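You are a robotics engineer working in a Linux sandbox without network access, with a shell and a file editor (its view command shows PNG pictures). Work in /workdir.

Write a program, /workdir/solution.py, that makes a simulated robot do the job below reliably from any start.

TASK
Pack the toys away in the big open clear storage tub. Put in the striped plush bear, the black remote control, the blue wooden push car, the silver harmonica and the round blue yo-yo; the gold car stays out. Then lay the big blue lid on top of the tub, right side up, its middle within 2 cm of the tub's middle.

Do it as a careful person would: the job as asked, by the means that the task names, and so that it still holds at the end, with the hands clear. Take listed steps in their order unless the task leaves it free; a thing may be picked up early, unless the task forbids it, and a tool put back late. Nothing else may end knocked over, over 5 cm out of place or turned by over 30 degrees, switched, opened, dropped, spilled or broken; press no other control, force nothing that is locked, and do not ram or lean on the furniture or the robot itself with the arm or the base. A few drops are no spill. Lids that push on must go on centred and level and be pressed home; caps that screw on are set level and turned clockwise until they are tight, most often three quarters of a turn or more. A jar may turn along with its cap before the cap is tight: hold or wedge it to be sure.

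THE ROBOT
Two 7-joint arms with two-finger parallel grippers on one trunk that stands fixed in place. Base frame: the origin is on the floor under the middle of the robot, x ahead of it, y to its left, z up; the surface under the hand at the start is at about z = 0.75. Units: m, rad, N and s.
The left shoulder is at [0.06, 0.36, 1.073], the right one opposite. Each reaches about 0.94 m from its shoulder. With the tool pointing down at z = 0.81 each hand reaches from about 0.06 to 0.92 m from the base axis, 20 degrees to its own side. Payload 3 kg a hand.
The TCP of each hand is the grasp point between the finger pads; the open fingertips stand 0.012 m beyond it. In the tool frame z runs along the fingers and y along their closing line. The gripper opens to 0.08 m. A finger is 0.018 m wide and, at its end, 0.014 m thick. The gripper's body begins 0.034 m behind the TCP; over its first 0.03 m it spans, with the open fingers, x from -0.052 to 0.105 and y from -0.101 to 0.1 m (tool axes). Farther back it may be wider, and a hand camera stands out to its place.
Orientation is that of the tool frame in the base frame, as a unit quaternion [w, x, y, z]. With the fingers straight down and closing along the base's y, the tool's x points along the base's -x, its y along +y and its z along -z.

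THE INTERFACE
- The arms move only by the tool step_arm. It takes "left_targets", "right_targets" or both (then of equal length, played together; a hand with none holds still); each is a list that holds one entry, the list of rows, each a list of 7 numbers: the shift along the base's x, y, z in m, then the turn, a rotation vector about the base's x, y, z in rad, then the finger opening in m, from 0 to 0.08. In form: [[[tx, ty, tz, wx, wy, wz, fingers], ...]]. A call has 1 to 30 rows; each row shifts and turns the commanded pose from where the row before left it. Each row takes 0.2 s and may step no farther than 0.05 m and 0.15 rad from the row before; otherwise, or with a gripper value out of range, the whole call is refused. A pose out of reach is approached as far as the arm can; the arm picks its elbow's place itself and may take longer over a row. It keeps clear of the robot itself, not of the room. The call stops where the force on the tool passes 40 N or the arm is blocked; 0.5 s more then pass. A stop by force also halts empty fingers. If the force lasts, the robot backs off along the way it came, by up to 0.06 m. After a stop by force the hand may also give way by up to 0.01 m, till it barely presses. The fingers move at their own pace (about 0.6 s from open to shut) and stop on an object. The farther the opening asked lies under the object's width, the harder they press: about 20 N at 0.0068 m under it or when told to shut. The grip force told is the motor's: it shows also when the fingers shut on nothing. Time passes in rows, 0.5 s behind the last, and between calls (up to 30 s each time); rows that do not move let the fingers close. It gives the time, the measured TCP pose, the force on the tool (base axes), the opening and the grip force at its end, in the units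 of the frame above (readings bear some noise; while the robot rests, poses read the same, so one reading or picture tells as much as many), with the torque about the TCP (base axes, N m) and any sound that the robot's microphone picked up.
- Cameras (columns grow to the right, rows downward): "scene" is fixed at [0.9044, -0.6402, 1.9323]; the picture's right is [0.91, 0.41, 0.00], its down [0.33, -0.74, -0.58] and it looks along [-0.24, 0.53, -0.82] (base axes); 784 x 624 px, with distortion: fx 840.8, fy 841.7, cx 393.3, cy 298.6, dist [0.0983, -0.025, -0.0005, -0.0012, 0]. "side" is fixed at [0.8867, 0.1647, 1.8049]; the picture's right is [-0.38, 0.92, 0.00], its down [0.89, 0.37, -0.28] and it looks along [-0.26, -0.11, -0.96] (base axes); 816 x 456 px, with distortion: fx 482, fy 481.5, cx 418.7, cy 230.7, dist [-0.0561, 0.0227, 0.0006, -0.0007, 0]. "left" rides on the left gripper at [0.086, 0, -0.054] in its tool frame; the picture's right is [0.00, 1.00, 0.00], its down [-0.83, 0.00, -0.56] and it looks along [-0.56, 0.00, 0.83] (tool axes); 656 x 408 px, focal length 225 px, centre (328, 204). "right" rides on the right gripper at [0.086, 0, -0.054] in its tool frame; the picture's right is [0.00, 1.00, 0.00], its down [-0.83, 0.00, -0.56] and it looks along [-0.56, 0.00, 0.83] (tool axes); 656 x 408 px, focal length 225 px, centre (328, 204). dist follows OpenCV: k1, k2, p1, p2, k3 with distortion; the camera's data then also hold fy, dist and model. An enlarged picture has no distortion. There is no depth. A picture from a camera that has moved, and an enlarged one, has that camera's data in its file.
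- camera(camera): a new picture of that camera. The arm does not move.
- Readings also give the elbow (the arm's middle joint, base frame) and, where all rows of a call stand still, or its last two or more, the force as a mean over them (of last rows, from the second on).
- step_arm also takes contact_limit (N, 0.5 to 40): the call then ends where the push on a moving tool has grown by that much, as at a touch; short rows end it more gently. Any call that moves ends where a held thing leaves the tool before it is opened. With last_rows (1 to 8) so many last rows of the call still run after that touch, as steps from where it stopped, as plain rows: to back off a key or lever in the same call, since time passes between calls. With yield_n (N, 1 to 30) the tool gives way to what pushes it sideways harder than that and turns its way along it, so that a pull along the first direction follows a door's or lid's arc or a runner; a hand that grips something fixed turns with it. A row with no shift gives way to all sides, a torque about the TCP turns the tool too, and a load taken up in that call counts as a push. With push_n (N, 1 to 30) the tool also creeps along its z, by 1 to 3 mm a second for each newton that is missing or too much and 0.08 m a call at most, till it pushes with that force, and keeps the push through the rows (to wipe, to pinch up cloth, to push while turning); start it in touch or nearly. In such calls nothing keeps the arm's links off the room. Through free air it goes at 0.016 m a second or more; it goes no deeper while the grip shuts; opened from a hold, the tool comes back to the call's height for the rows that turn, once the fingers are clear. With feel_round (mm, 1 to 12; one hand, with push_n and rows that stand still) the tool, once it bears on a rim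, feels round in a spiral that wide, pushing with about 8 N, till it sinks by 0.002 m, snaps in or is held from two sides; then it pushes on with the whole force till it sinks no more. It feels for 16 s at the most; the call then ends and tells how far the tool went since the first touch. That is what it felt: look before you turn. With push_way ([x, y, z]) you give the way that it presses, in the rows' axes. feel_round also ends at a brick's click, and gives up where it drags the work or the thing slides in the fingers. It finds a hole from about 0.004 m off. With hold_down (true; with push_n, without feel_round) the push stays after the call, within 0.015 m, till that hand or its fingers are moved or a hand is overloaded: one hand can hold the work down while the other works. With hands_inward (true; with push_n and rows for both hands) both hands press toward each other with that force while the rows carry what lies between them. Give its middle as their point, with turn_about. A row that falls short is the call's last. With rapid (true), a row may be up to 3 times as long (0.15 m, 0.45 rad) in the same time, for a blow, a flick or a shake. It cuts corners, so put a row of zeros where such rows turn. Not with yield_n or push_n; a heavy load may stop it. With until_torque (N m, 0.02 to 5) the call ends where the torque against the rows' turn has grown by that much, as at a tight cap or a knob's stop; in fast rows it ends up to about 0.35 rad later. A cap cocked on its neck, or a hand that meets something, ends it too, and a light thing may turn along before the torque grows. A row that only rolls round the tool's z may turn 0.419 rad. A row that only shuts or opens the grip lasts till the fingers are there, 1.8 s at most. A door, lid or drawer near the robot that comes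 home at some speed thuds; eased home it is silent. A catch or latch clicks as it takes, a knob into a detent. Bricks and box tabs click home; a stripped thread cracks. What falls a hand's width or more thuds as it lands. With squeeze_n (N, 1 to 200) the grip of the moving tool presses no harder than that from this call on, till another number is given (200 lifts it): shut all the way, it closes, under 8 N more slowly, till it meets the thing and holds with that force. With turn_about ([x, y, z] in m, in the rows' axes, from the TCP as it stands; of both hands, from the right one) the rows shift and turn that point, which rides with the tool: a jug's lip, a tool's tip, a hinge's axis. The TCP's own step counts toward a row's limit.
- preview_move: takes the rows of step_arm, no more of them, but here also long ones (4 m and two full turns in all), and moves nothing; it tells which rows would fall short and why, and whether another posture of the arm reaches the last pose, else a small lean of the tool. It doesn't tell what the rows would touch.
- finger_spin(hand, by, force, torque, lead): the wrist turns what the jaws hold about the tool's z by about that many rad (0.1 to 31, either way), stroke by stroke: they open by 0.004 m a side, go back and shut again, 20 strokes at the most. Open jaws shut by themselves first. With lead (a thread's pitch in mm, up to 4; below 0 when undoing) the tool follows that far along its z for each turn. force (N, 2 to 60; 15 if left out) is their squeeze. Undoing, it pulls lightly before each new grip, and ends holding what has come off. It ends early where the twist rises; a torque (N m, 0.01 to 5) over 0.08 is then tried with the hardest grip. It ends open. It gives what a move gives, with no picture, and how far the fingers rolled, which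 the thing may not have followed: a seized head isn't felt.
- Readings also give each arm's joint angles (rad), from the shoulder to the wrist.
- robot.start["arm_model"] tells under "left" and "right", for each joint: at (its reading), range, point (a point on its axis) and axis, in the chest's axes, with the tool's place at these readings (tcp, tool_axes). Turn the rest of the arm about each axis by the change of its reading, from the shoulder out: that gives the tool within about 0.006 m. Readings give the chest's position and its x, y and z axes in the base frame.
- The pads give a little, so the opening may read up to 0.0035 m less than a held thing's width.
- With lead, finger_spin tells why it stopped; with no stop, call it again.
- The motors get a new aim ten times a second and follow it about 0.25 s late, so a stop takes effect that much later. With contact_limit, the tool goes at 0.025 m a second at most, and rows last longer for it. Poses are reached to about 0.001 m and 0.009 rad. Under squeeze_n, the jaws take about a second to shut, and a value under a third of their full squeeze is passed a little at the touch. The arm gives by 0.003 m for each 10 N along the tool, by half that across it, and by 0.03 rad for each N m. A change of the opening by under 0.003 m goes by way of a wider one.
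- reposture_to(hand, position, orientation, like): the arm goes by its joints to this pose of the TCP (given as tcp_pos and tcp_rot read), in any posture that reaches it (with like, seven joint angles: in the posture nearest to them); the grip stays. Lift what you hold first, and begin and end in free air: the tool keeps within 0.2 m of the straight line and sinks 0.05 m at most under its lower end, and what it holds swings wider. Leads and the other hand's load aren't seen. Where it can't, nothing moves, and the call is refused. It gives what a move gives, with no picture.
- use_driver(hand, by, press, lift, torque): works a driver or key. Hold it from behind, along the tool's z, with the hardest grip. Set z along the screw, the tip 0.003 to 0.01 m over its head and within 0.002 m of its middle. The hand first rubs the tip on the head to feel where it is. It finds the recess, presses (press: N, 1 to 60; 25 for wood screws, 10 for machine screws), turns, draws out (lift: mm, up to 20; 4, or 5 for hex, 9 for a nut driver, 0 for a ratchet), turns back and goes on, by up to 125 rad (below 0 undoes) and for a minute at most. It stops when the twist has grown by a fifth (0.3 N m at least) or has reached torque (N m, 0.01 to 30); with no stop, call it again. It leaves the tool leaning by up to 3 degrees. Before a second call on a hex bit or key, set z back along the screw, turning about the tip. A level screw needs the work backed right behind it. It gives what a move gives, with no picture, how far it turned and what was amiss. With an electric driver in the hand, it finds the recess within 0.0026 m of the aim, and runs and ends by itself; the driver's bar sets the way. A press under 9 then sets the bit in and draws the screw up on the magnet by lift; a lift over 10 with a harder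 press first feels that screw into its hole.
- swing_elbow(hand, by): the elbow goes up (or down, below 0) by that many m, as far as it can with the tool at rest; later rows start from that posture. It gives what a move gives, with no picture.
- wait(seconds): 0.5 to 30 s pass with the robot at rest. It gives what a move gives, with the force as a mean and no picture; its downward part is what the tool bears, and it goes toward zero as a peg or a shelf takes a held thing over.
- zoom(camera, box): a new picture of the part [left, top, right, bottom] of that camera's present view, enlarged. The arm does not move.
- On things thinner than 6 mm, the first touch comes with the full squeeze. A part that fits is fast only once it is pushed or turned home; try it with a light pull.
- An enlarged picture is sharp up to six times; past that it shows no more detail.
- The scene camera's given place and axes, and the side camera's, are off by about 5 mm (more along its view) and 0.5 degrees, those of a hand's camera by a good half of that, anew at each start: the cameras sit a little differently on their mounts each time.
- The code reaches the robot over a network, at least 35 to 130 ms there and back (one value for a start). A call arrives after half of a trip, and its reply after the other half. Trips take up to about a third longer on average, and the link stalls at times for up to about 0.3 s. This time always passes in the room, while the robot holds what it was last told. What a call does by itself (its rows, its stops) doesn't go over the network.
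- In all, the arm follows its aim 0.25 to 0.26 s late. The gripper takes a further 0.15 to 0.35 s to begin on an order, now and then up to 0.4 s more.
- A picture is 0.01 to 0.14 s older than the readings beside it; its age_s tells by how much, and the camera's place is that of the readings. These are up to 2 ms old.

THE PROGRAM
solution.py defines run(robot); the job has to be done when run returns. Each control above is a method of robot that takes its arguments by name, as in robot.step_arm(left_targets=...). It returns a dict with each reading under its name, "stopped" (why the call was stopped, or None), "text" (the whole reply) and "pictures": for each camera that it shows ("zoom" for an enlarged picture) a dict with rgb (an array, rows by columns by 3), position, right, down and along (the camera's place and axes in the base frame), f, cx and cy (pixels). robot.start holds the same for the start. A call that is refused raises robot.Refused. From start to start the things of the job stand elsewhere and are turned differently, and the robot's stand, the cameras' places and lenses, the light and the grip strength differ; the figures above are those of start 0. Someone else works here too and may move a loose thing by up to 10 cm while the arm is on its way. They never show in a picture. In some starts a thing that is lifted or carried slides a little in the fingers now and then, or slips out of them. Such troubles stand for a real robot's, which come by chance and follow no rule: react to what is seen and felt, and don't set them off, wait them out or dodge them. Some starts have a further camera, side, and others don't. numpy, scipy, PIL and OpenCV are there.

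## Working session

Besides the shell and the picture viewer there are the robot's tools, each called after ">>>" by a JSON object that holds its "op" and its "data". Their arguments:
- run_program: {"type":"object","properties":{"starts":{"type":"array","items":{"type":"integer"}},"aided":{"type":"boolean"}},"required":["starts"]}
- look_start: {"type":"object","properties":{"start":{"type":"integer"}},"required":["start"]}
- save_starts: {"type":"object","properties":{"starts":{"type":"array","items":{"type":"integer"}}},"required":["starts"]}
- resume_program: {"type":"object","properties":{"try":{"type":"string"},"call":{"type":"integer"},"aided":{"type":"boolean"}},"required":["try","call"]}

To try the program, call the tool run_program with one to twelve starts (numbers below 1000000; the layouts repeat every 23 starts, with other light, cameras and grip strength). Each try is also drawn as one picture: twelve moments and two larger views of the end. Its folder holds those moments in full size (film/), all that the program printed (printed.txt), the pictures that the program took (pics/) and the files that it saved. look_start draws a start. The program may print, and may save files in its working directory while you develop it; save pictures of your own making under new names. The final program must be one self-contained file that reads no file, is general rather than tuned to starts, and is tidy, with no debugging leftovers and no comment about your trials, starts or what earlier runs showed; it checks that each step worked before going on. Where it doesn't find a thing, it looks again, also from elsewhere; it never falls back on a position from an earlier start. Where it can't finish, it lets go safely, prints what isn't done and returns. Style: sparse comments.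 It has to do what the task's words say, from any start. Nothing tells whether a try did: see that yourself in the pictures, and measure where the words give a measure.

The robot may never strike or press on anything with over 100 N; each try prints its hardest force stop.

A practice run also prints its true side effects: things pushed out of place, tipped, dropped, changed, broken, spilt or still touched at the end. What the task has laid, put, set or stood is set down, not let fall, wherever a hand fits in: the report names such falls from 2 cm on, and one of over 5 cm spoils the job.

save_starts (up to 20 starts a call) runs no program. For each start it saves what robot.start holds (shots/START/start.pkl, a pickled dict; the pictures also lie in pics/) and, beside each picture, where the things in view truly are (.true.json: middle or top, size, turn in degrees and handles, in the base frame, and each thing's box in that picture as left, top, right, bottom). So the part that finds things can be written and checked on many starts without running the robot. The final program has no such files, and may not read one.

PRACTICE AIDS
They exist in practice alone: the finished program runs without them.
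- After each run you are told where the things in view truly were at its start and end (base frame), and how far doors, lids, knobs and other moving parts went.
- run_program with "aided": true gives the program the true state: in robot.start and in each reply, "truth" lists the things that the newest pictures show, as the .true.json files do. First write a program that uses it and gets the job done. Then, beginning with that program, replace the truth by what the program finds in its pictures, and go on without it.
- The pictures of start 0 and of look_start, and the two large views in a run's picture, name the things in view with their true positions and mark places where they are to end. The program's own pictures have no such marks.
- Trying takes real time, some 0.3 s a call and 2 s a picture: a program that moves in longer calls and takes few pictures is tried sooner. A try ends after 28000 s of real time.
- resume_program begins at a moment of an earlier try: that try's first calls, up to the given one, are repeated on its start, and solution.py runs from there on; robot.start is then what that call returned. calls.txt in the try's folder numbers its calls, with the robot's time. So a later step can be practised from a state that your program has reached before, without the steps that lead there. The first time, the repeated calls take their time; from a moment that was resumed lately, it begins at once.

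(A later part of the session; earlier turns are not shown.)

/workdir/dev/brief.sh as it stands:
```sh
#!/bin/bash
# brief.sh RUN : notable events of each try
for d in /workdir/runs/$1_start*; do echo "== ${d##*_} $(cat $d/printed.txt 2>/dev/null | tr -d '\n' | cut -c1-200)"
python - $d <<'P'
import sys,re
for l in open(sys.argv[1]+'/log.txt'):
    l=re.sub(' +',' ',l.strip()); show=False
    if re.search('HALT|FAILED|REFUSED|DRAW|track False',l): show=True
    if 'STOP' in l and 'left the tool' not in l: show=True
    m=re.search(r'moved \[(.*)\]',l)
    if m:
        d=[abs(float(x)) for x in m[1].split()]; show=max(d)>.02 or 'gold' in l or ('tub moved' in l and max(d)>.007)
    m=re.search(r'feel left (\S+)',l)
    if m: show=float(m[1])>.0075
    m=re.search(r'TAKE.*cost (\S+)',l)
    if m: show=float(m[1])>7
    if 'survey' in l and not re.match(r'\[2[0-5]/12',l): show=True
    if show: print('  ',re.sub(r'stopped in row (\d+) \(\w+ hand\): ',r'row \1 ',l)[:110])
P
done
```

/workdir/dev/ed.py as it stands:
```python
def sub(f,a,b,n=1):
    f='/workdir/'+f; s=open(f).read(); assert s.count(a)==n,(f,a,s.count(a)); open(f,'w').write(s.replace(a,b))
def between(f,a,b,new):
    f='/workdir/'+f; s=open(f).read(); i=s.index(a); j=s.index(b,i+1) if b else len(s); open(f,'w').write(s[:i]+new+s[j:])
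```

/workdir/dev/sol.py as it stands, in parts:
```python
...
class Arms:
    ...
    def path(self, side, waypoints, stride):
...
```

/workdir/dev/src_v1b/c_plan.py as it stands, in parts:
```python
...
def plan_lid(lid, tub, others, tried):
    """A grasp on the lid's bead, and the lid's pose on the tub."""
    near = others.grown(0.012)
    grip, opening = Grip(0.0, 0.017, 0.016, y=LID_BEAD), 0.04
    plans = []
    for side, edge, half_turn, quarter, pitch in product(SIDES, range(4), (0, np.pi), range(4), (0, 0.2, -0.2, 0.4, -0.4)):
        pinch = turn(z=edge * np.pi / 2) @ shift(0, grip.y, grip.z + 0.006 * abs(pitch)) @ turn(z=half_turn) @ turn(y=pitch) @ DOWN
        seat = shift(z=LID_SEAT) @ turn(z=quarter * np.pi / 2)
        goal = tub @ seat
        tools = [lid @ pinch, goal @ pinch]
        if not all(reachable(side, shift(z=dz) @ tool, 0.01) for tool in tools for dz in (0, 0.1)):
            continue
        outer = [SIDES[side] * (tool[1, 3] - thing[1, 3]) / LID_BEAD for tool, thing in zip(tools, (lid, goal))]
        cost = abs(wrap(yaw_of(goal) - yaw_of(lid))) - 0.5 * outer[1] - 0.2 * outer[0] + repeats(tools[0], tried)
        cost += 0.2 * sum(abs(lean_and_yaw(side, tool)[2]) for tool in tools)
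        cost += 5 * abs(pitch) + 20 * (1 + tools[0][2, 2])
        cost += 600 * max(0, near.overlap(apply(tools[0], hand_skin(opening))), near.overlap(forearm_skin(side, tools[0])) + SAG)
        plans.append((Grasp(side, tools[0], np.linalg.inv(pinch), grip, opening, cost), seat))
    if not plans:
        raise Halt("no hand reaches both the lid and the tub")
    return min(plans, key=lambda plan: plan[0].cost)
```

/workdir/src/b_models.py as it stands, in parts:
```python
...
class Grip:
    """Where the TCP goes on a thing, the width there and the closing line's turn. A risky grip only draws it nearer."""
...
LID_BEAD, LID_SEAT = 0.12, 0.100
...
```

```bash
cd /workdir; cp -r src dev/src_twohand; cp dev/src_v1b/* src/; python - <<'P'
import sys; sys.path.insert(0,'dev')
from ed import *
sub('src/c_plan.py','Grip(0.0, 0.017, 0.016, y=LID_BEAD)','Grip(0.0, 0.015, 0.016, y=LID_BEAD, leeway=0.009)')
sub('src/c_plan.py','grip.z + 0.006 * abs(pitch)','grip.z + 0.01 * abs(pitch)')
P
dev/brief.sh 034 | grep -v "blue tub lid\|near the other\|feel left" | sed 's/; the commanded.*//' | awk '/^==/{print;next} {print}' | grep -v "hand): the held\|HALT row [0-9]* the held" | cut -c1-100 | head -90
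```

```text
== start106 
== start113 
   [109/33] REFUSED reposture_to it found no way there; nothing moved
   [125/37] DRAW [-0.103 -0.043 0. ] 0.030
== start122 
   [88/29] TAKE harmonica left cost 7.309 grip (0.034 0.000 2) lean [-10. -22.]
   [95/31] DRAW [-0.145 -0.146 0. ] 0.075
== start154 
   [112/34] TAKE yo-yo left cost 11.764 grip (0.015 0.000 4.800) lean [-16. -31.]
   [120/36] t 288 clear storage tub moved [-0.009 0.011 0. ] tilt 0
   [124/36] DRAW [-0.087 0.139 0. ] 0.034
   [108/34] TAKE yo-yo right cost 16.791 grip (0.013 0.000 3.600) lean [-12. -44.]
   [121/36] DRAW [-0.159 -0.097 0. ] 0.054
   [171/49] STOP row 1 the force on the tool passed its limit at 40 N (the readings are from after t
   [175/49] HALT the tub is not where it was
== start247 
   [86/29] TAKE harmonica left cost 7.489 grip (0.034 0.000 2) lean [-15. -26.]
   [93/31] DRAW [-0.032 -0.037 0. ] 0.016
   [147/42] DRAW [-0.079 0.009 0. ] 0.002
   [190/55] t 438 yo-yo moved [-0.06 0.002 -0.043] tilt 90
== start269 
   [91/30] t 214 harmonica moved [0.019 0.069 0. ] tilt 0
   [97/32] HALT the harmonica is not where it was
   [126/41] TAKE yo-yo left cost 10.082 grip (0.016 0.000 6.500) lean [-14. -31.]
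   [134/43] t 316 clear storage tub moved [-0.007 0.008 0. ] tilt 0
   [138/43] DRAW [-0.018 -0.031 0. ] 0.002
   [280/72] STOP row 1 the force on the tool passed its limit at 40 N (the readings are from after t
== start4 
   [50/19] TAKE remote control right cost 14.332 grip (0.046 0.000 2) lean [ -4. -10.]
   [58/21] DRAW [-0.098 0.003 0. ] 0.002
   [202/54] HALT the harmonica is not where it was
   [206/56] find FAILED
== start75 
   [127/36] DRAW [-0.068 0.126 0. ] 0.002
== start78 
   [155/43] STOP row 1 the force on the tool passed its limit at 40 N (the readings are from after t
== start87 
   [47/19] TAKE remote control right cost 12.338 grip (0.024 0.000 0.000) lean [ 0. -0.]
   [51/20] t 115 black remote control moved [-0.028 0.091 0.001] tilt 0
   [57/22] HALT the remote control is not where it was
   [101/33] DRAW [-0.079 0.015 0. ] 0.002
   [143/45] DRAW [-0.137 -0.145 0. ] 0.002
   [246/67] TAKE lid left cost 8.502 grip (0.000 0.000 0.000) lean [1. 3.]
   [311/81] TAKE lid right cost 7.848 grip (0.000 0.000 0.000) lean [ 0. -0.]
== start88 
```

```bash
cd /workdir; for s in 247 122; do echo == $s; sed -n '/TAKE yo-yo/,/TAKE lid/p' runs/034_start$s/log.txt | sed 's/  */ /g' | grep -v "reposture\|recheck" | cut -c1-260 | tail -9; done; grep -n -B2 "TAKE harmonica left cost 0.000" runs/034_start4/log.txt | sed 's/  */ /g' | cut -c1-300
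```

```text
== 247
[178/52] inspect tub e[-2 1] y0 bear e[-2 0 2] y-2 t13/None s0.59 cont e[-2 1 3] y0 t3/0 s0.53 car e[-1 1 -2] y1 t3/0 s0.82 harm e[-2 -1 1] y0 t2/2 s0.72
[178/52] TAKE yo-yo left cost 0.000 grip (0.000 0.000 0) lean [ 0. -0.]
[184/54] width 0.053
[184/54] stow fall 0.001 cost 0.043
[186/55] track True tub e[-2 1] y0
[190/55] t 438 striped plush bear moved [-0.001 0.012 0. ] tilt None
[190/55] t 438 yo-yo moved [-0.06 0.002 -0.043] tilt 90
[195/57] inspect tub e[-1 1] y0 bear e[-1 -2 1] y1 t13/None s0.58 cont e[-2 1 3] y0 t3/0 s0.53 car e[-1 1 -3] y1 t2/0 s0.81 harm e[-3 -1 6] y0 t6/2 s0.57 yo-y1 e[-2 0 0] y1 t0/90 s0.74
[195/57] TAKE lid left cost 0.252 grip (0.000 0.000 0.000) lean [ 0. -0.]
== 122
[140/40] TAKE yo-yo left cost 1.500 grip (0.000 0.000 0) lean [ 0. -24.]
[146/42] width 0.053
[146/42] stow fall 0.002 cost 0.043
[148/43] track True tub e[0 0] y0
[152/43] t 365 yo-yo moved [ 0.002 0.003 -0.002] tilt 0
[161/45] inspect tub e[0 0] y0 bear e[-1 -1 3] y4 t3/None s0.58 cont e[1 0 5] y-0 t2/0 s0.53 car e[-1 0 -1] y-0 t1/0 s0.80 harm e[0 1 0] y-1 t4/2 s0.69 yo-y e[-1 1 -3] y0 t8/0 s0.71
[161/45] TAKE lid left cost -0.250 grip (0.000 0.000 0.000) lean [ 0. -0.]
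78-[198/52] reposture left [0.583 0.303 0. 1.805 0. 1.486 0.118] [0.562 0.3 0.03 1.81 0.042 1.484 0.091]
79-[200/53] inspect tub e[0 0] y0 bear e[-1 -1 0] y2 t4/None s0.58 cont e[1 0 0] y-0 t3/0 s0.53 car e[ 0 0 -4] y-0 t3/0 s0.83 harm e[ 0 -5 52] y-2 t13/2 s0.45 yo-y e[-1 -1 -3] y0 t8/18 s0.85
80:[200/53] TAKE harmonica left cost 0.000 grip (0.000 0.000 0) lean [13. 2.]
```

```bash
cd /workdir; ls; ls runs | tail -20; cat dev/build.sh; wc -l src/*
```

```text
dev
pics
runs
shots
solution.py
src
start0
v
032_start113
032_start12
032_start247
032_start47
033_start12
033_start122
033_start131
033_start154
034_start106
034_start113
034_start122
034_start154
034_start22
034_start247
034_start269
034_start4
034_start75
034_start78
034_start87
034_start88
#!/bin/bash
cd /workdir; cat src/[a-z]_*.py > dev/sol.py; cat dev/sol.py "$@" > solution.py
  103 src/a_base.py
  204 src/b_models.py
  316 src/c_plan.py
  503 src/d_see.py
  124 src/e_arm.py
  227 src/f_world.py
  209 src/g_job.py
 1686 total
```

```bash
cd /workdir; cat src/a_base.py src/b_models.py
```

```text
"""Pack five toys into the clear tub and lay the blue lid on it."""
from collections import Counter
from contextlib import suppress
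from dataclasses import dataclass, replace
from functools import cached_property, lru_cache
from itertools import product

import cv2
import numpy as np
from scipy.ndimage import gaussian_filter1d
from scipy.optimize import least_squares
from scipy.spatial.transform import Rotation

TABLE = 0.75
SIDES = {"left": 1, "right": -1}
OTHER = {"left": "right", "right": "left"}
SHOULDER = {side: np.array([0.06, 0.36 * s, 1.073]) for side, s in SIDES.items()}
WRIST_REACH = 0.7165
OPEN = 0.08
UP = np.array([0.0, 0.0, 1.0])
DOWN = np.diag([-1.0, 1.0, -1.0, 1.0])
DEG = np.pi / 180


class Halt(Exception):
    """A move or a check went wrong, so the step is begun anew."""


class GiveUp(Exception):
    """The job cannot be finished."""


# ---------------------------------------------------------------- poses (4 x 4)

def shift(x=0.0, y=0.0, z=0.0):
    pose = np.eye(4)
    pose[:3, 3] = x, y, z
    return pose


def turn(x=0.0, y=0.0, z=0.0):
    pose = np.eye(4)
    pose[:3, :3] = cv2.Rodrigues(np.array([x, y, z], float))[0]
    return pose


def on_table(x, y, yaw, height=0.0):
    return shift(x, y, TABLE + height) @ turn(z=yaw)


def at_height(pose, z):
    return shift(z=z - pose[2, 3]) @ pose


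def apply(pose, points):
    return np.asarray(points) @ pose[:3, :3].T + pose[:3, 3]


def yaw_of(pose):
    return np.arctan2(pose[1, 0], pose[0, 0])


def wrap(angle, period=2 * np.pi):
    return (angle + period / 2) % period - period / 2


def rotvec(pose):
    return Rotation.from_matrix(pose[:3, :3]).as_rotvec()


def gap(a, b):
    return np.linalg.norm(a[:2, 3] - b[:2, 3])


def unit(vector):
    return vector / max(np.linalg.norm(vector), 1e-9)


def lean_and_yaw(side, tool):
    """Split a tool pose into its lean and a yaw that is unwrapped to suit the last joint."""
    axis = np.array([tool[1, 2], -tool[0, 2], 0.0])
    lean = unit(axis) * np.arccos(np.clip(-tool[2, 2], -1, 1))
    out = tool[:2, 3] - SHOULDER[side][:2]
    middle = np.arctan2(out[1], out[0]) - SIDES[side] * np.pi / 4
    twist = wrap(yaw_of(turn(*-lean) @ tool @ DOWN) - middle)
    return lean, middle + twist, twist


def wrist_of(side, tool, rise=0.0):
    along = tool[:3, 2]
    flange = tool[:3, 3] - 0.207 * along
    back = SHOULDER[side] + rise * UP - flange
    return flange + 0.088 * unit(back - along * (back @ along))


def reachable(side, tool, spare=0.0):
    stretch = np.linalg.norm(wrist_of(side, tool) - SHOULDER[side])
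    if not 0.23 < stretch < WRIST_REACH - spare:
        return False
    outward = tool[:2, 2] @ unit(tool[:2, 3] - SHOULDER[side][:2])
    if outward > 0.25 + stretch:
        return False
    return abs(lean_and_yaw(side, tool)[2]) < 2.6


# ---------------------------------------------------------------- shapes

def box_skin(centre, half, step):
    axes = [np.linspace(-1, 1, max(2, int(np.ceil(2 * h / step)) + 1)) for h in half]
    grid = np.stack(np.meshgrid(*axes), -1).reshape(-1, 3)
    return grid[np.abs(grid).max(1) == 1] * half + centre


def block(centre, half, powers=(10, 10), axis=2):
    """Points on a superellipsoid, which ranges from a ball (powers 2, 2) over a drum to a box."""
    cube = box_skin(np.zeros(3), half, 0.003) / half
    a, b, c = np.abs(np.roll(cube, 2 - axis, 1)).T
    n, m = powers
    return cube / (((a ** n + b ** n) ** (m / n) + c ** m) ** (1 / m))[:, None] * half + centre


# The upright flanks of glossy things mirror the table, so they have colours of their own.
GLOSSY = {"black": "black flank", "steel": "steel flank"}
KEYS = ("orange", "black flank")


class Part:
    """A convex piece of one colour."""

    def __init__(self, colour, skin):
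        self.colour, self.skin = colour, skin
        self.low, self.high = skin.min(0), skin.max(0)
        ways = box_skin(np.zeros(3), np.ones(3), 0.2)
        self.hull = skin[np.unique((skin @ ways.T).argmax(0))]


@dataclass(frozen=True)
class Grip:
    """Where the TCP goes on a thing, the width there and the closing line's turn. A risky grip only draws it nearer."""
    x: float
    z: float
    width: float
    angle: float = 0.0
    y: float = 0.0
    risk: float = 0.0
    leeway: float = 0.007


def underside(points, cell):
    points = points[np.argsort(points[:, 2])]
    return points[np.unique(np.round(points[:, :2] / cell), axis=0, return_index=True)[1]]


class Shape:
    """A thing in one way of lying: x along it, the origin under its middle.

    The first part bears the others. The period is the turn, in degrees, after which it looks the same.
    """

    def __init__(self, pieces, grips=(), roll=0, period=360):
        pieces = [(colour, apply(turn(x=roll * DEG), skin)) for colour, skin in pieces]
        body = np.vstack([skin for colour, skin in pieces if colour not in KEYS])
        low, high = body.min(0), body.max(0)
        self.parts = []
        for colour, skin in pieces:
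            skin = skin - (0, (low[1] + high[1]) / 2, low[2])
            if colour in GLOSSY:
                self.parts += [Part(colour, skin[skin[:, 2] > skin[:, 2].max() - 0.005]), Part(GLOSSY[colour], skin)]
            else:
                self.parts.append(Part(colour, skin))
        self.grips, self.period, self.round = grips, period, period == 0
        self.skin = np.vstack([part.skin for part in self.parts])
        self.hull = np.vstack([part.hull for part in self.parts])
        self.height = high[2] - low[2]
        self.middle = np.array([0, 0, self.height / 2])
        self.sole = underside(self.skin, 0.005)


@dataclass(eq=False)
class Item:
    """The first shape is the usual one. The berth is along and across the tub, with the bear's wall below 0."""
    name: str
    shapes: list
    berth: tuple = ()
    soft: bool = False


def bear_shapes():
    body = block((0.002, 0, 0.0315), (0.052, 0.035, 0.0315), (2, 3), 0)
    pieces = []
    for colour, start, end in (("white", -0.0065, 0.005), ("fur", -1, -0.0065), ("wool", 0.005, 1)):
        band = body[(body[:, 0] > start - 0.003) & (body[:, 0] < end + 0.003)]
        pieces.append((colour, np.clip(band, (start, -1, -1), (end, 1, 1))))
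    return [Shape(pieces, [Grip(0.0, 0.038, 0.066)] + [Grip(x, 0.038, 0.066, risk=2) for x in (-0.025, 0.025)])]


def remote_shapes():
    """Its keys are on a flank of its front half, so only the rear half is gripped."""
    pieces = [("black", block((-0.037, 0, 0.0155), (0.023, 0.0145, 0.0155), (4, 20))),
              ("black", block((0.022, 0, 0.0155), (0.037, 0.012, 0.014))),
              ("orange", block((-0.032, -0.0158, 0.0165), (0.008, 0.0027, 0.007))),
              ("black flank", block((-0.002, -0.0138, 0.0165), (0.007, 0.0027, 0.007)))]
    return [Shape(pieces, [Grip(0.024, 0.022, width), Grip(0.046, 0.022, width, risk=2)], roll)
            for roll, width in ((0, 0.024), (180, 0.024), (90, 0.029), (-90, 0.029))]


def car_shapes():
    pieces = [("blue", block((0, 0, 0.024), (0.0625, 0.02, 0.015))),
              ("tan", block((-0.009, 0, 0.0505), (0.0285, 0.018, 0.0115), (8, 8)))]
    pieces += [("tan", block((x, y, 0.016), (0.016, 0.005, 0.016), (2, 10), 1))
               for x, y in product((-0.038, 0.038), (-0.026, 0.026))]
    upright = [Grip(-0.002, 0.054, 0.037), Grip(-0.009, 0.055, 0.057, np.pi / 2)]
    upright += [Grip(-0.009, 0.058, 0.057, np.pi / 2, y, 2 + 60 * abs(y)) for y in (-0.018, -0.009, 0.009, 0.018)]
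    upright += [Grip(x, 0.058, 0.037, risk=2) for x in (-0.03, 0.013)]
    upright += [Grip(x, 0.032, 0.062, risk=2) for x in (-0.044, 0.044)]
    shapes = [Shape(pieces, upright)]
    for s in (1, -1):
        ends = [Grip(x, 0.046, 0.039, y=s * 0.0115, risk=2) for x in (-0.05, 0.042)]
        shapes.append(Shape(pieces, [Grip(0.0, 0.042, 0.053, y=-s * 0.0045)] + ends, s * 90))
    ends = [Grip(x, 0.048, 0.062, risk=2) for x in (-0.04, 0.04)]
    return shapes + [Shape(pieces, [Grip(0.0, 0.044, 0.04)] + ends, 180)]


def harmonica_shapes():
    pieces = [("steel", block((0, 0, 0.0105), (0.051, 0.014, 0.0105), (20, 10)))]
    return [Shape(pieces, [Grip(x, z, width, risk=2 * (x != 0)) for x in (0.0, -0.034, 0.034)], roll, 180)
            for roll, z, width in ((0, 0.018, 0.028), (90, 0.021, 0.022))]


def yoyo_shapes():
    pieces = [("blue", block((0, 0, z), (0.0275, 0.0275, 0.0085), (2, 3))) for z in (0.0085, 0.0275)]
    # Pinched too far short of its middle, it squirts away.
    flat = [Grip(x, 0.029, 0.055, risk=risk, leeway=min(0.007, 0.0195 - x))
            for x, risk in ((0.0, 0), (0.006, 2), (0.01, 2.6), (0.013, 3.6), (0.0145, 4.8), (0.016, 6.5), (0.0175, 10))]
    on_edge = [Grip(0.0, 0.036, 0.036)] + [Grip(x, 0.036, 0.036, risk=2) for x in (-0.014, 0.014)]
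    return [Shape(pieces, flat, period=0), Shape(pieces, on_edge, 90, 180)]


BEAR = Item("plush bear", bear_shapes(), (0.0, -0.062), soft=True)
REMOTE = Item("remote control", remote_shapes(), (-0.034, 0.006))
CAR = Item("push car", car_shapes(), (-0.014, 0.057))
HARMONICA = Item("harmonica", harmonica_shapes(), (-0.036, 0.006))
YOYO = Item("yo-yo", yoyo_shapes(), (0.058, -0.006))
TOYS = (BEAR, REMOTE, CAR, HARMONICA, YOYO)

TUB_RIM, TUB_HEIGHT, TUB_FLOOR = 0.1205, 0.108, 0.004
TUB_WALL, TUB_TAPER = 0.0975, 0.182
HEADROOM = 0.096
LID_BEAD, LID_SEAT = 0.1212, 0.100


def squircle(half, z, count=96, power=3.08):
    angle = np.linspace(0, 2 * np.pi, count, endpoint=False)
    c, s = np.cos(angle), np.sin(angle)
    radius = half / (np.abs(c) ** power + np.abs(s) ** power) ** (1 / power)
    return np.column_stack([radius * c, radius * s, np.full(count, z)])


TUB = Shape([("milky", np.vstack([squircle(0.099, 0), squircle(0.123, TUB_HEIGHT)]))])
LID_RINGS = (0.1269, 0), (0.1259, 0.0115), (0.122, 0.014), (0.117, 0.014), (0.112, 0.014)
LID_SHAPE = Shape([("azure", np.vstack([squircle(half, z, 160) for half, z in LID_RINGS]))], period=90)
LID = Item("lid", [LID_SHAPE])

# Sections of a finger: tool z, and how far its two faces lie outside the pad.
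FINGER = ((0.012, 0, 0.014), (0.004, 0, 0.015), (-0.006, 0, 0.016), (-0.015, 0.01, 0.021), (-0.025, 0.01, 0.026))


@lru_cache(maxsize=None)
def hand_skin(opening):
    """Points on the fingers, the gripper's body, its camera and the wrist, in the tool frame."""
    lens = shift(0.0925, 0, -0.066) @ turn(y=-34 * DEG)
    stalk = shift(0.055, 0, -0.086) @ turn(y=-20 * DEG)
    skins = [box_skin((0, 0, -0.073), (0.021, 0.1, 0.038), 0.008),
             box_skin((0, 0, -0.085), (0.031, 0.05, 0.025), 0.012),
             box_skin((-0.038, 0, -0.066), (0.014, 0.016, 0.02), 0.008),
             apply(lens, box_skin((0, 0, 0), (0.012, 0.012, 0.012), 0.008)),
             apply(stalk, box_skin((0, 0, 0), (0.03, 0.005, 0.005), 0.008)),
             box_skin((0, -0.06, -0.135), (0.025, 0.03, 0.02), 0.015)]
    skins += [squircle(0.046, z, 24, 2) for z in np.arange(-0.25, -0.11, 0.015)]
    for s in (-1, 1):
        for z, inner, outer in FINGER:
            centre = (0, s * (opening + inner + outer) / 2, z)
            skins.append(box_skin(centre, (0.0095, (outer - inner) / 2, 0), 0.005))
    return np.unique(np.vstack(skins), axis=0)


@dataclass
class Sighting:
    shape: Shape
    pose: np.ndarray
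    score: float = 0.0

    @property
    def middle(self):
        return apply(self.pose, self.shape.middle)

    @property
    def tilt(self):
        return np.arccos(min(1, self.pose[2, 2]))

    @property
    def bottom(self):
        return apply(self.pose, self.shape.hull)[:, 2].min()

    @property
    def top(self):
        return apply(self.pose, self.shape.hull)[:, 2].max()
```

```bash
cd /workdir; cat src/c_plan.py
```

```text
# ---------------------------------------------------------------- planning

CELL = 0.002
CORNER = np.array([0.0, -1.0])
GRID = np.stack(np.meshgrid(np.arange(680), np.arange(1000), indexing="ij"), -1) * CELL + CORNER


def disc(radius):
    return cv2.getStructuringElement(cv2.MORPH_ELLIPSE, (2 * int(round(radius)) + 1,) * 2)


def squircle_norm(pose, points, power=3.08):
    local = (points - pose[:2, 3]) @ pose[:2, :2]
    return (np.abs(local) ** power).sum(-1) ** (1 / power)


class Relief:
    """Heights over the table on a fine grid; all that is under a height counts as solid."""

    def __init__(self, z=None):
        self.z = np.zeros(GRID.shape[:2], np.float32) if z is None else z.astype(np.float32)

    def __or__(self, other):
        return Relief(np.maximum(self.z, other.z))

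    def index(self, points):
        cells = np.rint((points[..., :2] - CORNER) / CELL).astype(np.int32)
        return cells[..., 0] * self.z.shape[1] + cells[..., 1]

    def at(self, points):
        return self.z.take(self.index(points), mode="clip")

    def with_thing(self, thing):
        points = apply(thing.pose, thing.shape.skin)
        z = np.zeros_like(self.z)
        np.maximum.at(z.reshape(-1), self.index(points) % z.size, points[:, 2] - TABLE)
        return self | Relief(cv2.morphologyEx(z, cv2.MORPH_CLOSE, disc(2)))

    def with_tub(self, tub):
        i, j = ((tub[:2, 3] - CORNER) / CELL).astype(int)
        window = np.s_[max(0, i - 80):i + 80, max(0, j - 80):j + 80]
        norm = squircle_norm(tub, GRID[window])
        z = np.zeros_like(self.z)
        z[window] = np.clip((norm - TUB_WALL) / TUB_TAPER, TUB_FLOOR, TUB_HEIGHT) * (norm < TUB_RIM + 0.003)
        return self | Relief(z)

    def grown(self, margin):
        return Relief(cv2.dilate(self.z, disc(margin / CELL)))

    def overlap(self, points):
        """How far the deepest of these points lies under the relief."""
        return (self.at(points) + TABLE - points[:, 2]).max()

    def sweep(self, points, move):
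        return max(self.overlap(points + part * move * (1, 1, 0)) for part in np.linspace(0.07, 1, 14))

    def hurdle(self, points, move):
        """How far the points that are clear now must rise to stay clear along this level move."""
        return self.sweep(points[self.at(points) + TABLE < points[:, 2] + 0.001], move)

    def landing(self, offsets, spots):
        """The height at which a cloud of points, lowered at each spot, first touches."""
        index = self.index(spots)[:, None] + self.index(offsets[:, :2] + CORNER)
        return (self.z.take(index, mode="clip") - offsets[:, 2].astype(np.float32)).max(1)


@dataclass
class Grasp:
    side: str
    tool: np.ndarray
    held: np.ndarray
    grip: Grip
    opening: float
    cost: float


@dataclass
class Stow:
    tool: np.ndarray
    rest: np.ndarray
    fall: float
    cost: float


# The arm picks its own posture, so the forearm may hang this much lower than reckoned.
SAG = 0.02


def forearm_skin(side, tool):
    """Points round the wrist joint and the forearm, which holds it from the inner side."""
    wrist = wrist_of(side, tool, 0.2)
    inward = SIDES[side] * unit(np.cross(wrist - tool[:3, 3], tool[:3, 2]))
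    back = SHOULDER[side] + 0.2 * UP - wrist
    back = unit(back - inward * (back @ inward))
    frame = shift(*wrist)
    frame[:3, :3] = np.column_stack([back, np.cross(inward, back), inward])
    rings = [squircle(radius, z, 24, 2) for z, radius in zip(np.linspace(-0.055, 0.125, 10), [0.04] + [0.05] * 8 + [0.035])]
    rings += [squircle(0.047, d, 24, 2)[:, ::-1] + (0, 0, 0.08 - 0.35 * d) for d in np.arange(0.02, 0.24, 0.015)]
    return apply(frame, np.vstack(rings))


def repeats(tool, tried):
    return sum(gap(tool, old) < 0.012 and np.abs(tool - old)[:3, :3].max() < 0.2 for old in tried)


def approaches(toy, thing):
    """The reachable tool poses for each grip, with how the thing then sits in the hand and a cost for leaning."""
    shape = thing.shape
    turns = np.arange(0, 360, 10) if shape.round else (0, 180)
    rolls = (0, 8, -8) if shape.round else (0, 8, -8, 16, -16, 24, -24)
    skews = (0,) if shape.round or toy.soft else (0, 15, -15)
    pitches = [0] + [s * pitch for pitch in (8, 16, 24, 30, 34, 38, 42, 46) for s in (1, -1)]
    for half_turn, roll, skew, pitch in product(turns, rolls, skews, pitches):
        lying = thing.pose @ turn(z=half_turn * DEG) if shape.round else thing.pose
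        pitched = turn(y=pitch * DEG) @ DOWN
        attitude = turn(z=skew * DEG) @ turn(x=roll * DEG) @ pitched
        cost = abs(pitch) / 16 + abs(roll) / (16 if toy.soft else 5) + abs(skew) / 5
        sides = list(SIDES)
        for grip in shape.grips:
            square = shift(grip.x, grip.y, grip.z) @ turn(z=0 if shape.round else grip.angle + half_turn * DEG)
            tool = lying @ square @ attitude
            for side in [side for side in sides if reachable(side, tool)]:
                # A hard thing squares itself to the pads as they shut.
                held = np.linalg.inv(square @ (attitude if toy.soft else pitched))
                yield Grasp(side, tool, held, grip, OPEN, cost + grip.risk + 0.6 * (not reachable(side, tool, 0.006)))
                if shape.round:
                    sides.remove(side)


def grasps(toy, thing, others, tried):
    """The ways to grip a thing from above, the plainest and roomiest first."""
    own = Relief().with_thing(thing)
    tight, roomy = others.grown(0.003), others.grown(0.012)
    sole = apply(thing.pose, thing.shape.sole)
    wedged = max(0, tight.overlap(sole))
    found = []
    for grasp in approaches(toy, thing):
        options = []
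        for slack, slack_cost in ((0.024, 0.0), (0.012, 0.7)):
            opening = min(OPEN, grasp.grip.width + slack)
            hand = apply(grasp.tool, hand_skin(opening))
            if own.overlap(hand) <= (0.012 if toy.soft else -0.001) and hand[:, 2].min() > TABLE + 0.002:
                squeeze = 600 * max(0, tight.overlap(hand) + 0.002) + min(1, 100 * max(0, roomy.overlap(hand) + 0.003))
                options.append((slack_cost + squeeze, opening))
        if options:
            cost, opening = min(options)
            squared = np.c_[apply(grasp.tool @ grasp.held, thing.shape.sole)[:, :2], sole[:, 2]]
            cost += 300 * max(0, tight.overlap(squared) - wedged)
            graze = roomy.overlap(forearm_skin(grasp.side, grasp.tool))
            cost += 600 * max(0, graze) + 200 * max(0, graze + SAG / 2) + repeats(grasp.tool, tried)
            found.append(replace(grasp, opening=opening, cost=grasp.cost + cost))
    return sorted(found, key=lambda grasp: grasp.cost)


def release_opening(toy, grip):
    return min(OPEN, grip.width + (0.008 if toy.soft else 0.007))


def berth_frames(tub, packed):
    """The turns and mirrorings of the packing pattern that best agree with what is in the tub."""
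    frames = [tub @ turn(z=k * np.pi / 2) @ np.diag([mirror, 1.0, 1.0, 1.0])
              for k, mirror in product(range(4), (1, -1))]
    misfit = np.array([sum(gap(frame @ shift(*toy.berth), thing.pose) for toy, thing in packed.items())
                       for frame in frames])
    return [frame for frame, off in zip(frames, misfit) if off < misfit.min() + 0.02]


class Packer:
    """Finds where a held toy can be set down in the tub: low, steady, and with room for the hand."""

    def __init__(self, tub, packed, margin=0.0):
        self.tub = tub
        self.frames = berth_frames(tub, packed)
        walls, hard, soft = Relief().with_tub(tub), Relief(), Relief()
        for toy, thing in packed.items():
            if toy.soft:
                soft = soft.with_thing(thing)
            else:
                hard = hard.with_thing(thing)
        self.ground = walls | hard | soft
        self.padded = walls.grown(0.004 + margin) | hard.grown(0.002 + margin / 2) | soft
        steps = np.arange(-0.072, 0.073, 0.004)
        spots = np.stack(np.meshgrid(steps, steps), -1).reshape(-1, 2) + np.rint(tub[:2, 3] / CELL) * CELL
        self.spots = spots[squircle_norm(tub, spots) < 0.072]

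    def best(self, toy, shape, grasp):
        stow = self.search(toy, shape, grasp, 0.022, 30 if shape.round else 90)
        if stow is None or stow.cost > 0.04:
            other = self.search(toy, shape, grasp, 1.0, 22.5)
            if other is not None and (stow is None or other.cost < stow.cost):
                stow = other
        return stow

    def search(self, toy, shape, grasp, stray, yaw_step):
        hand = hand_skin(release_opening(toy, grasp.grip))
        to_tool = shift(*-shape.middle) @ np.linalg.inv(grasp.held)
        rolls = (0, 15, -15, 24, -24, 30, -30, 36, -36) if toy.soft else (0, 7, -7, 14, -14)
        pitches = (0, 10, -10, 20, -20, 30, -30) if shape.round else (0, 8, -8)
        quarters = [(shape.sole[:, 0] * a > 0.004) & (shape.sole[:, 1] * b > 0.003)
                    for a, b in product((1, -1), repeat=2)]
        bed = self.ground if toy.soft else self.padded
        pull = 1.5 if toy.soft else 0.5
        best = None
        for yaw in yaw_of(self.tub) + np.arange(0, 360, yaw_step) * DEG:
            off = np.min([np.linalg.norm(self.spots - (frame @ shift(*toy.berth))[:2, 3], axis=1)
                          + (0 if shape.round else 0.04 * abs(wrap(yaw - yaw_of(frame), np.pi)))
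                          for frame in self.frames], 0)
            spots, off = self.spots[off < stray], off[off < stray]
            if not len(spots):
                continue
            sole = apply(turn(z=yaw), shape.sole)
            props = np.array([self.ground.landing(sole[quarter], spots) for quarter in quarters])
            rest, wobble = props.mean(0), np.ptp(props, axis=0)
            top = props.max(0) + shape.height + 0.3 * wobble
            base = 0.3 * rest + 0.5 * wobble + pull * off + 10 * np.maximum(0, top - HEADROOM)
            for roll, pitch in product(rolls, pitches):
                tilt_cost = (abs(roll) * (0.2 if toy.soft else 1) + abs(pitch)) * 0.0003
                keep = np.flatnonzero(base + tilt_cost < (best.cost if best else 1.0))
                if not len(keep):
                    continue
                attitude = turn(z=yaw) @ turn(y=pitch * DEG) @ turn(x=roll * DEG)
                cloud = apply(attitude @ to_tool, hand)
                cloud = cloud[cloud[:, 2] < TUB_HEIGHT - shape.middle[2]]
                height = np.maximum(self.padded.landing(cloud, spots[keep]) + 0.001,
                                    bed.landing(apply(attitude, shape.sole - shape.middle), spots[keep]))
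                fall = np.maximum(0, height - shape.middle[2] - rest[keep])
                cost = base[keep] + tilt_cost + fall + 2 * np.maximum(0, fall - 0.015)
                for i in np.argsort(cost)[:6]:
                    if best and cost[i] >= best.cost:
                        break
                    tool = shift(*spots[keep[i]], TABLE + height[i]) @ attitude @ to_tool
                    if (reachable(grasp.side, tool, 0.006) and reachable(grasp.side, shift(z=0.17) @ tool, 0.003)
                            and self.padded.overlap(forearm_skin(grasp.side, tool)) < -SAG):
                        best = Stow(tool, on_table(*spots[keep[i]], yaw, rest[keep[i]]), fall[i], cost[i])
                        break
        return best


def plan_stow(toy, thing, options, packer):
    """The grasp that gives the best pick and set-down together, with that set-down."""
    best, stows = None, {}
    for grasp in options:
        if (best and grasp.cost > best[0] - 0.3) or len(stows) >= 24:
            break
        key = (grasp.side, np.round(grasp.held, 3).tobytes())
        if grasp.grip.risk or key in stows:
            continue
        stow = stows[key] = packer.best(toy, thing.shape, grasp)
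        if stow and (best is None or grasp.cost + 100 * stow.cost < best[0]):
            best = (grasp.cost + 100 * stow.cost, grasp, stow)
    return best and best[1:]


def plan_draw(thing, options, others, tub):
    """A grasp, a free place that is easier to pick from, and the lift needed on the way there."""
    sole = apply(thing.pose, thing.shape.sole) - thing.pose[:3, 3]
    spots = GRID[::5, ::5].reshape(-1, 2)
    way = np.linalg.norm(spots - thing.pose[:2, 3], axis=1)
    spots, way = spots[way < 0.3], way[way < 0.3]
    near = others.grown(0.012)
    cost = 4 * way + 1000 * near.landing(sole, spots) + 30 * others.grown(0.034).landing(sole, spots)
    cost += 30 * np.maximum(0, 0.245 - squircle_norm(tub, spots)) + 100 * (spots[:, 0] < 0.42)
    stretch = {side: np.linalg.norm(spots - SHOULDER[side][:2], axis=1) for side in SIDES}
    packers = [side for side in SIDES if np.linalg.norm(tub[:2, 3] - SHOULDER[side][:2]) < 0.78] or SIDES
    cost += 40 * np.maximum(0, np.min([stretch[side] for side in packers], 0) - 0.775)
    ranked = np.argsort(cost)[:np.count_nonzero(cost < 8)]
    sector = np.arctan2(*(spots - thing.pose[:2, 3]).T) // (15 * DEG) + 100 * np.digitize(way, (0.02, 0.05, 0.09, 0.15))
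    choice = ranked[np.sort(np.unique(sector[ranked], return_index=True)[1])]
    best = None
    for grasp in options[:12]:
        body = np.vstack([apply(grasp.tool, hand_skin(grasp.opening)), sole + thing.pose[:3, 3]])
        before = forearm_skin(grasp.side, grasp.tool)
        for i in choice:
            if best and grasp.cost + cost[i] > best[0]:
                break
            move = np.append(spots[i] - thing.pose[:2, 3], TABLE - thing.pose[2, 3])
            tool = shift(*move) @ grasp.tool
            if not reachable(grasp.side, tool):
                continue
            after = forearm_skin(grasp.side, tool)
            clash = max(0, near.overlap(apply(tool, hand_skin(grasp.opening))), near.overlap(after) + SAG)
            hurdle = max(near.hurdle(body, move), others.hurdle(body, move))
            for relief in (near, others):
                graze = relief.sweep(np.vstack([before, after - move]), move)
                if graze > relief.overlap(before) + 0.003:
                    hurdle = max(hurdle, graze + SAG)
            lift = 0.0015 if hurdle < 0.001 else hurdle + 0.015 / (1 + grasp.grip.risk)
            total = grasp.cost + cost[i] + 600 * clash + (10 + 8 * grasp.grip.risk ** 2) * lift
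            if lift < 0.14 and (best is None or total < best[0]):
                best = (total, grasp, move, lift)
    return best and best[1:]


def plan_lid(lid, tub, others, tried):
    """A grasp on the lid's bead, and the lid's pose on the tub."""
    near = others.grown(0.012)
    grip, opening = Grip(0.0, 0.015, 0.016, y=LID_BEAD, leeway=0.009), 0.04
    plans = []
    for side, edge, half_turn, quarter, pitch in product(SIDES, range(4), (0, np.pi), range(4), (0, 0.2, -0.2, 0.4, -0.4)):
        pinch = turn(z=edge * np.pi / 2) @ shift(0, grip.y, grip.z + 0.01 * abs(pitch)) @ turn(z=half_turn) @ turn(y=pitch) @ DOWN
        seat = shift(z=LID_SEAT) @ turn(z=quarter * np.pi / 2)
        goal = tub @ seat
        tools = [lid @ pinch, goal @ pinch]
        if not all(reachable(side, shift(z=dz) @ tool, 0.01) for tool in tools for dz in (0, 0.1)):
            continue
        outer = [SIDES[side] * (tool[1, 3] - thing[1, 3]) / LID_BEAD for tool, thing in zip(tools, (lid, goal))]
        cost = abs(wrap(yaw_of(goal) - yaw_of(lid))) - 0.5 * outer[1] - 0.2 * outer[0] + repeats(tools[0], tried)
        cost += 0.2 * sum(abs(lean_and_yaw(side, tool)[2]) for tool in tools)
        cost += 5 * abs(pitch) + 20 * (1 + tools[0][2, 2])
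        cost += 600 * max(0, near.overlap(apply(tools[0], hand_skin(opening))), near.overlap(forearm_skin(side, tools[0])) + SAG)
        plans.append((Grasp(side, tools[0], np.linalg.inv(pinch), grip, opening, cost), seat))
    if not plans:
        raise Halt("no hand reaches both the lid and the tub")
    return min(plans, key=lambda plan: plan[0].cost)
```

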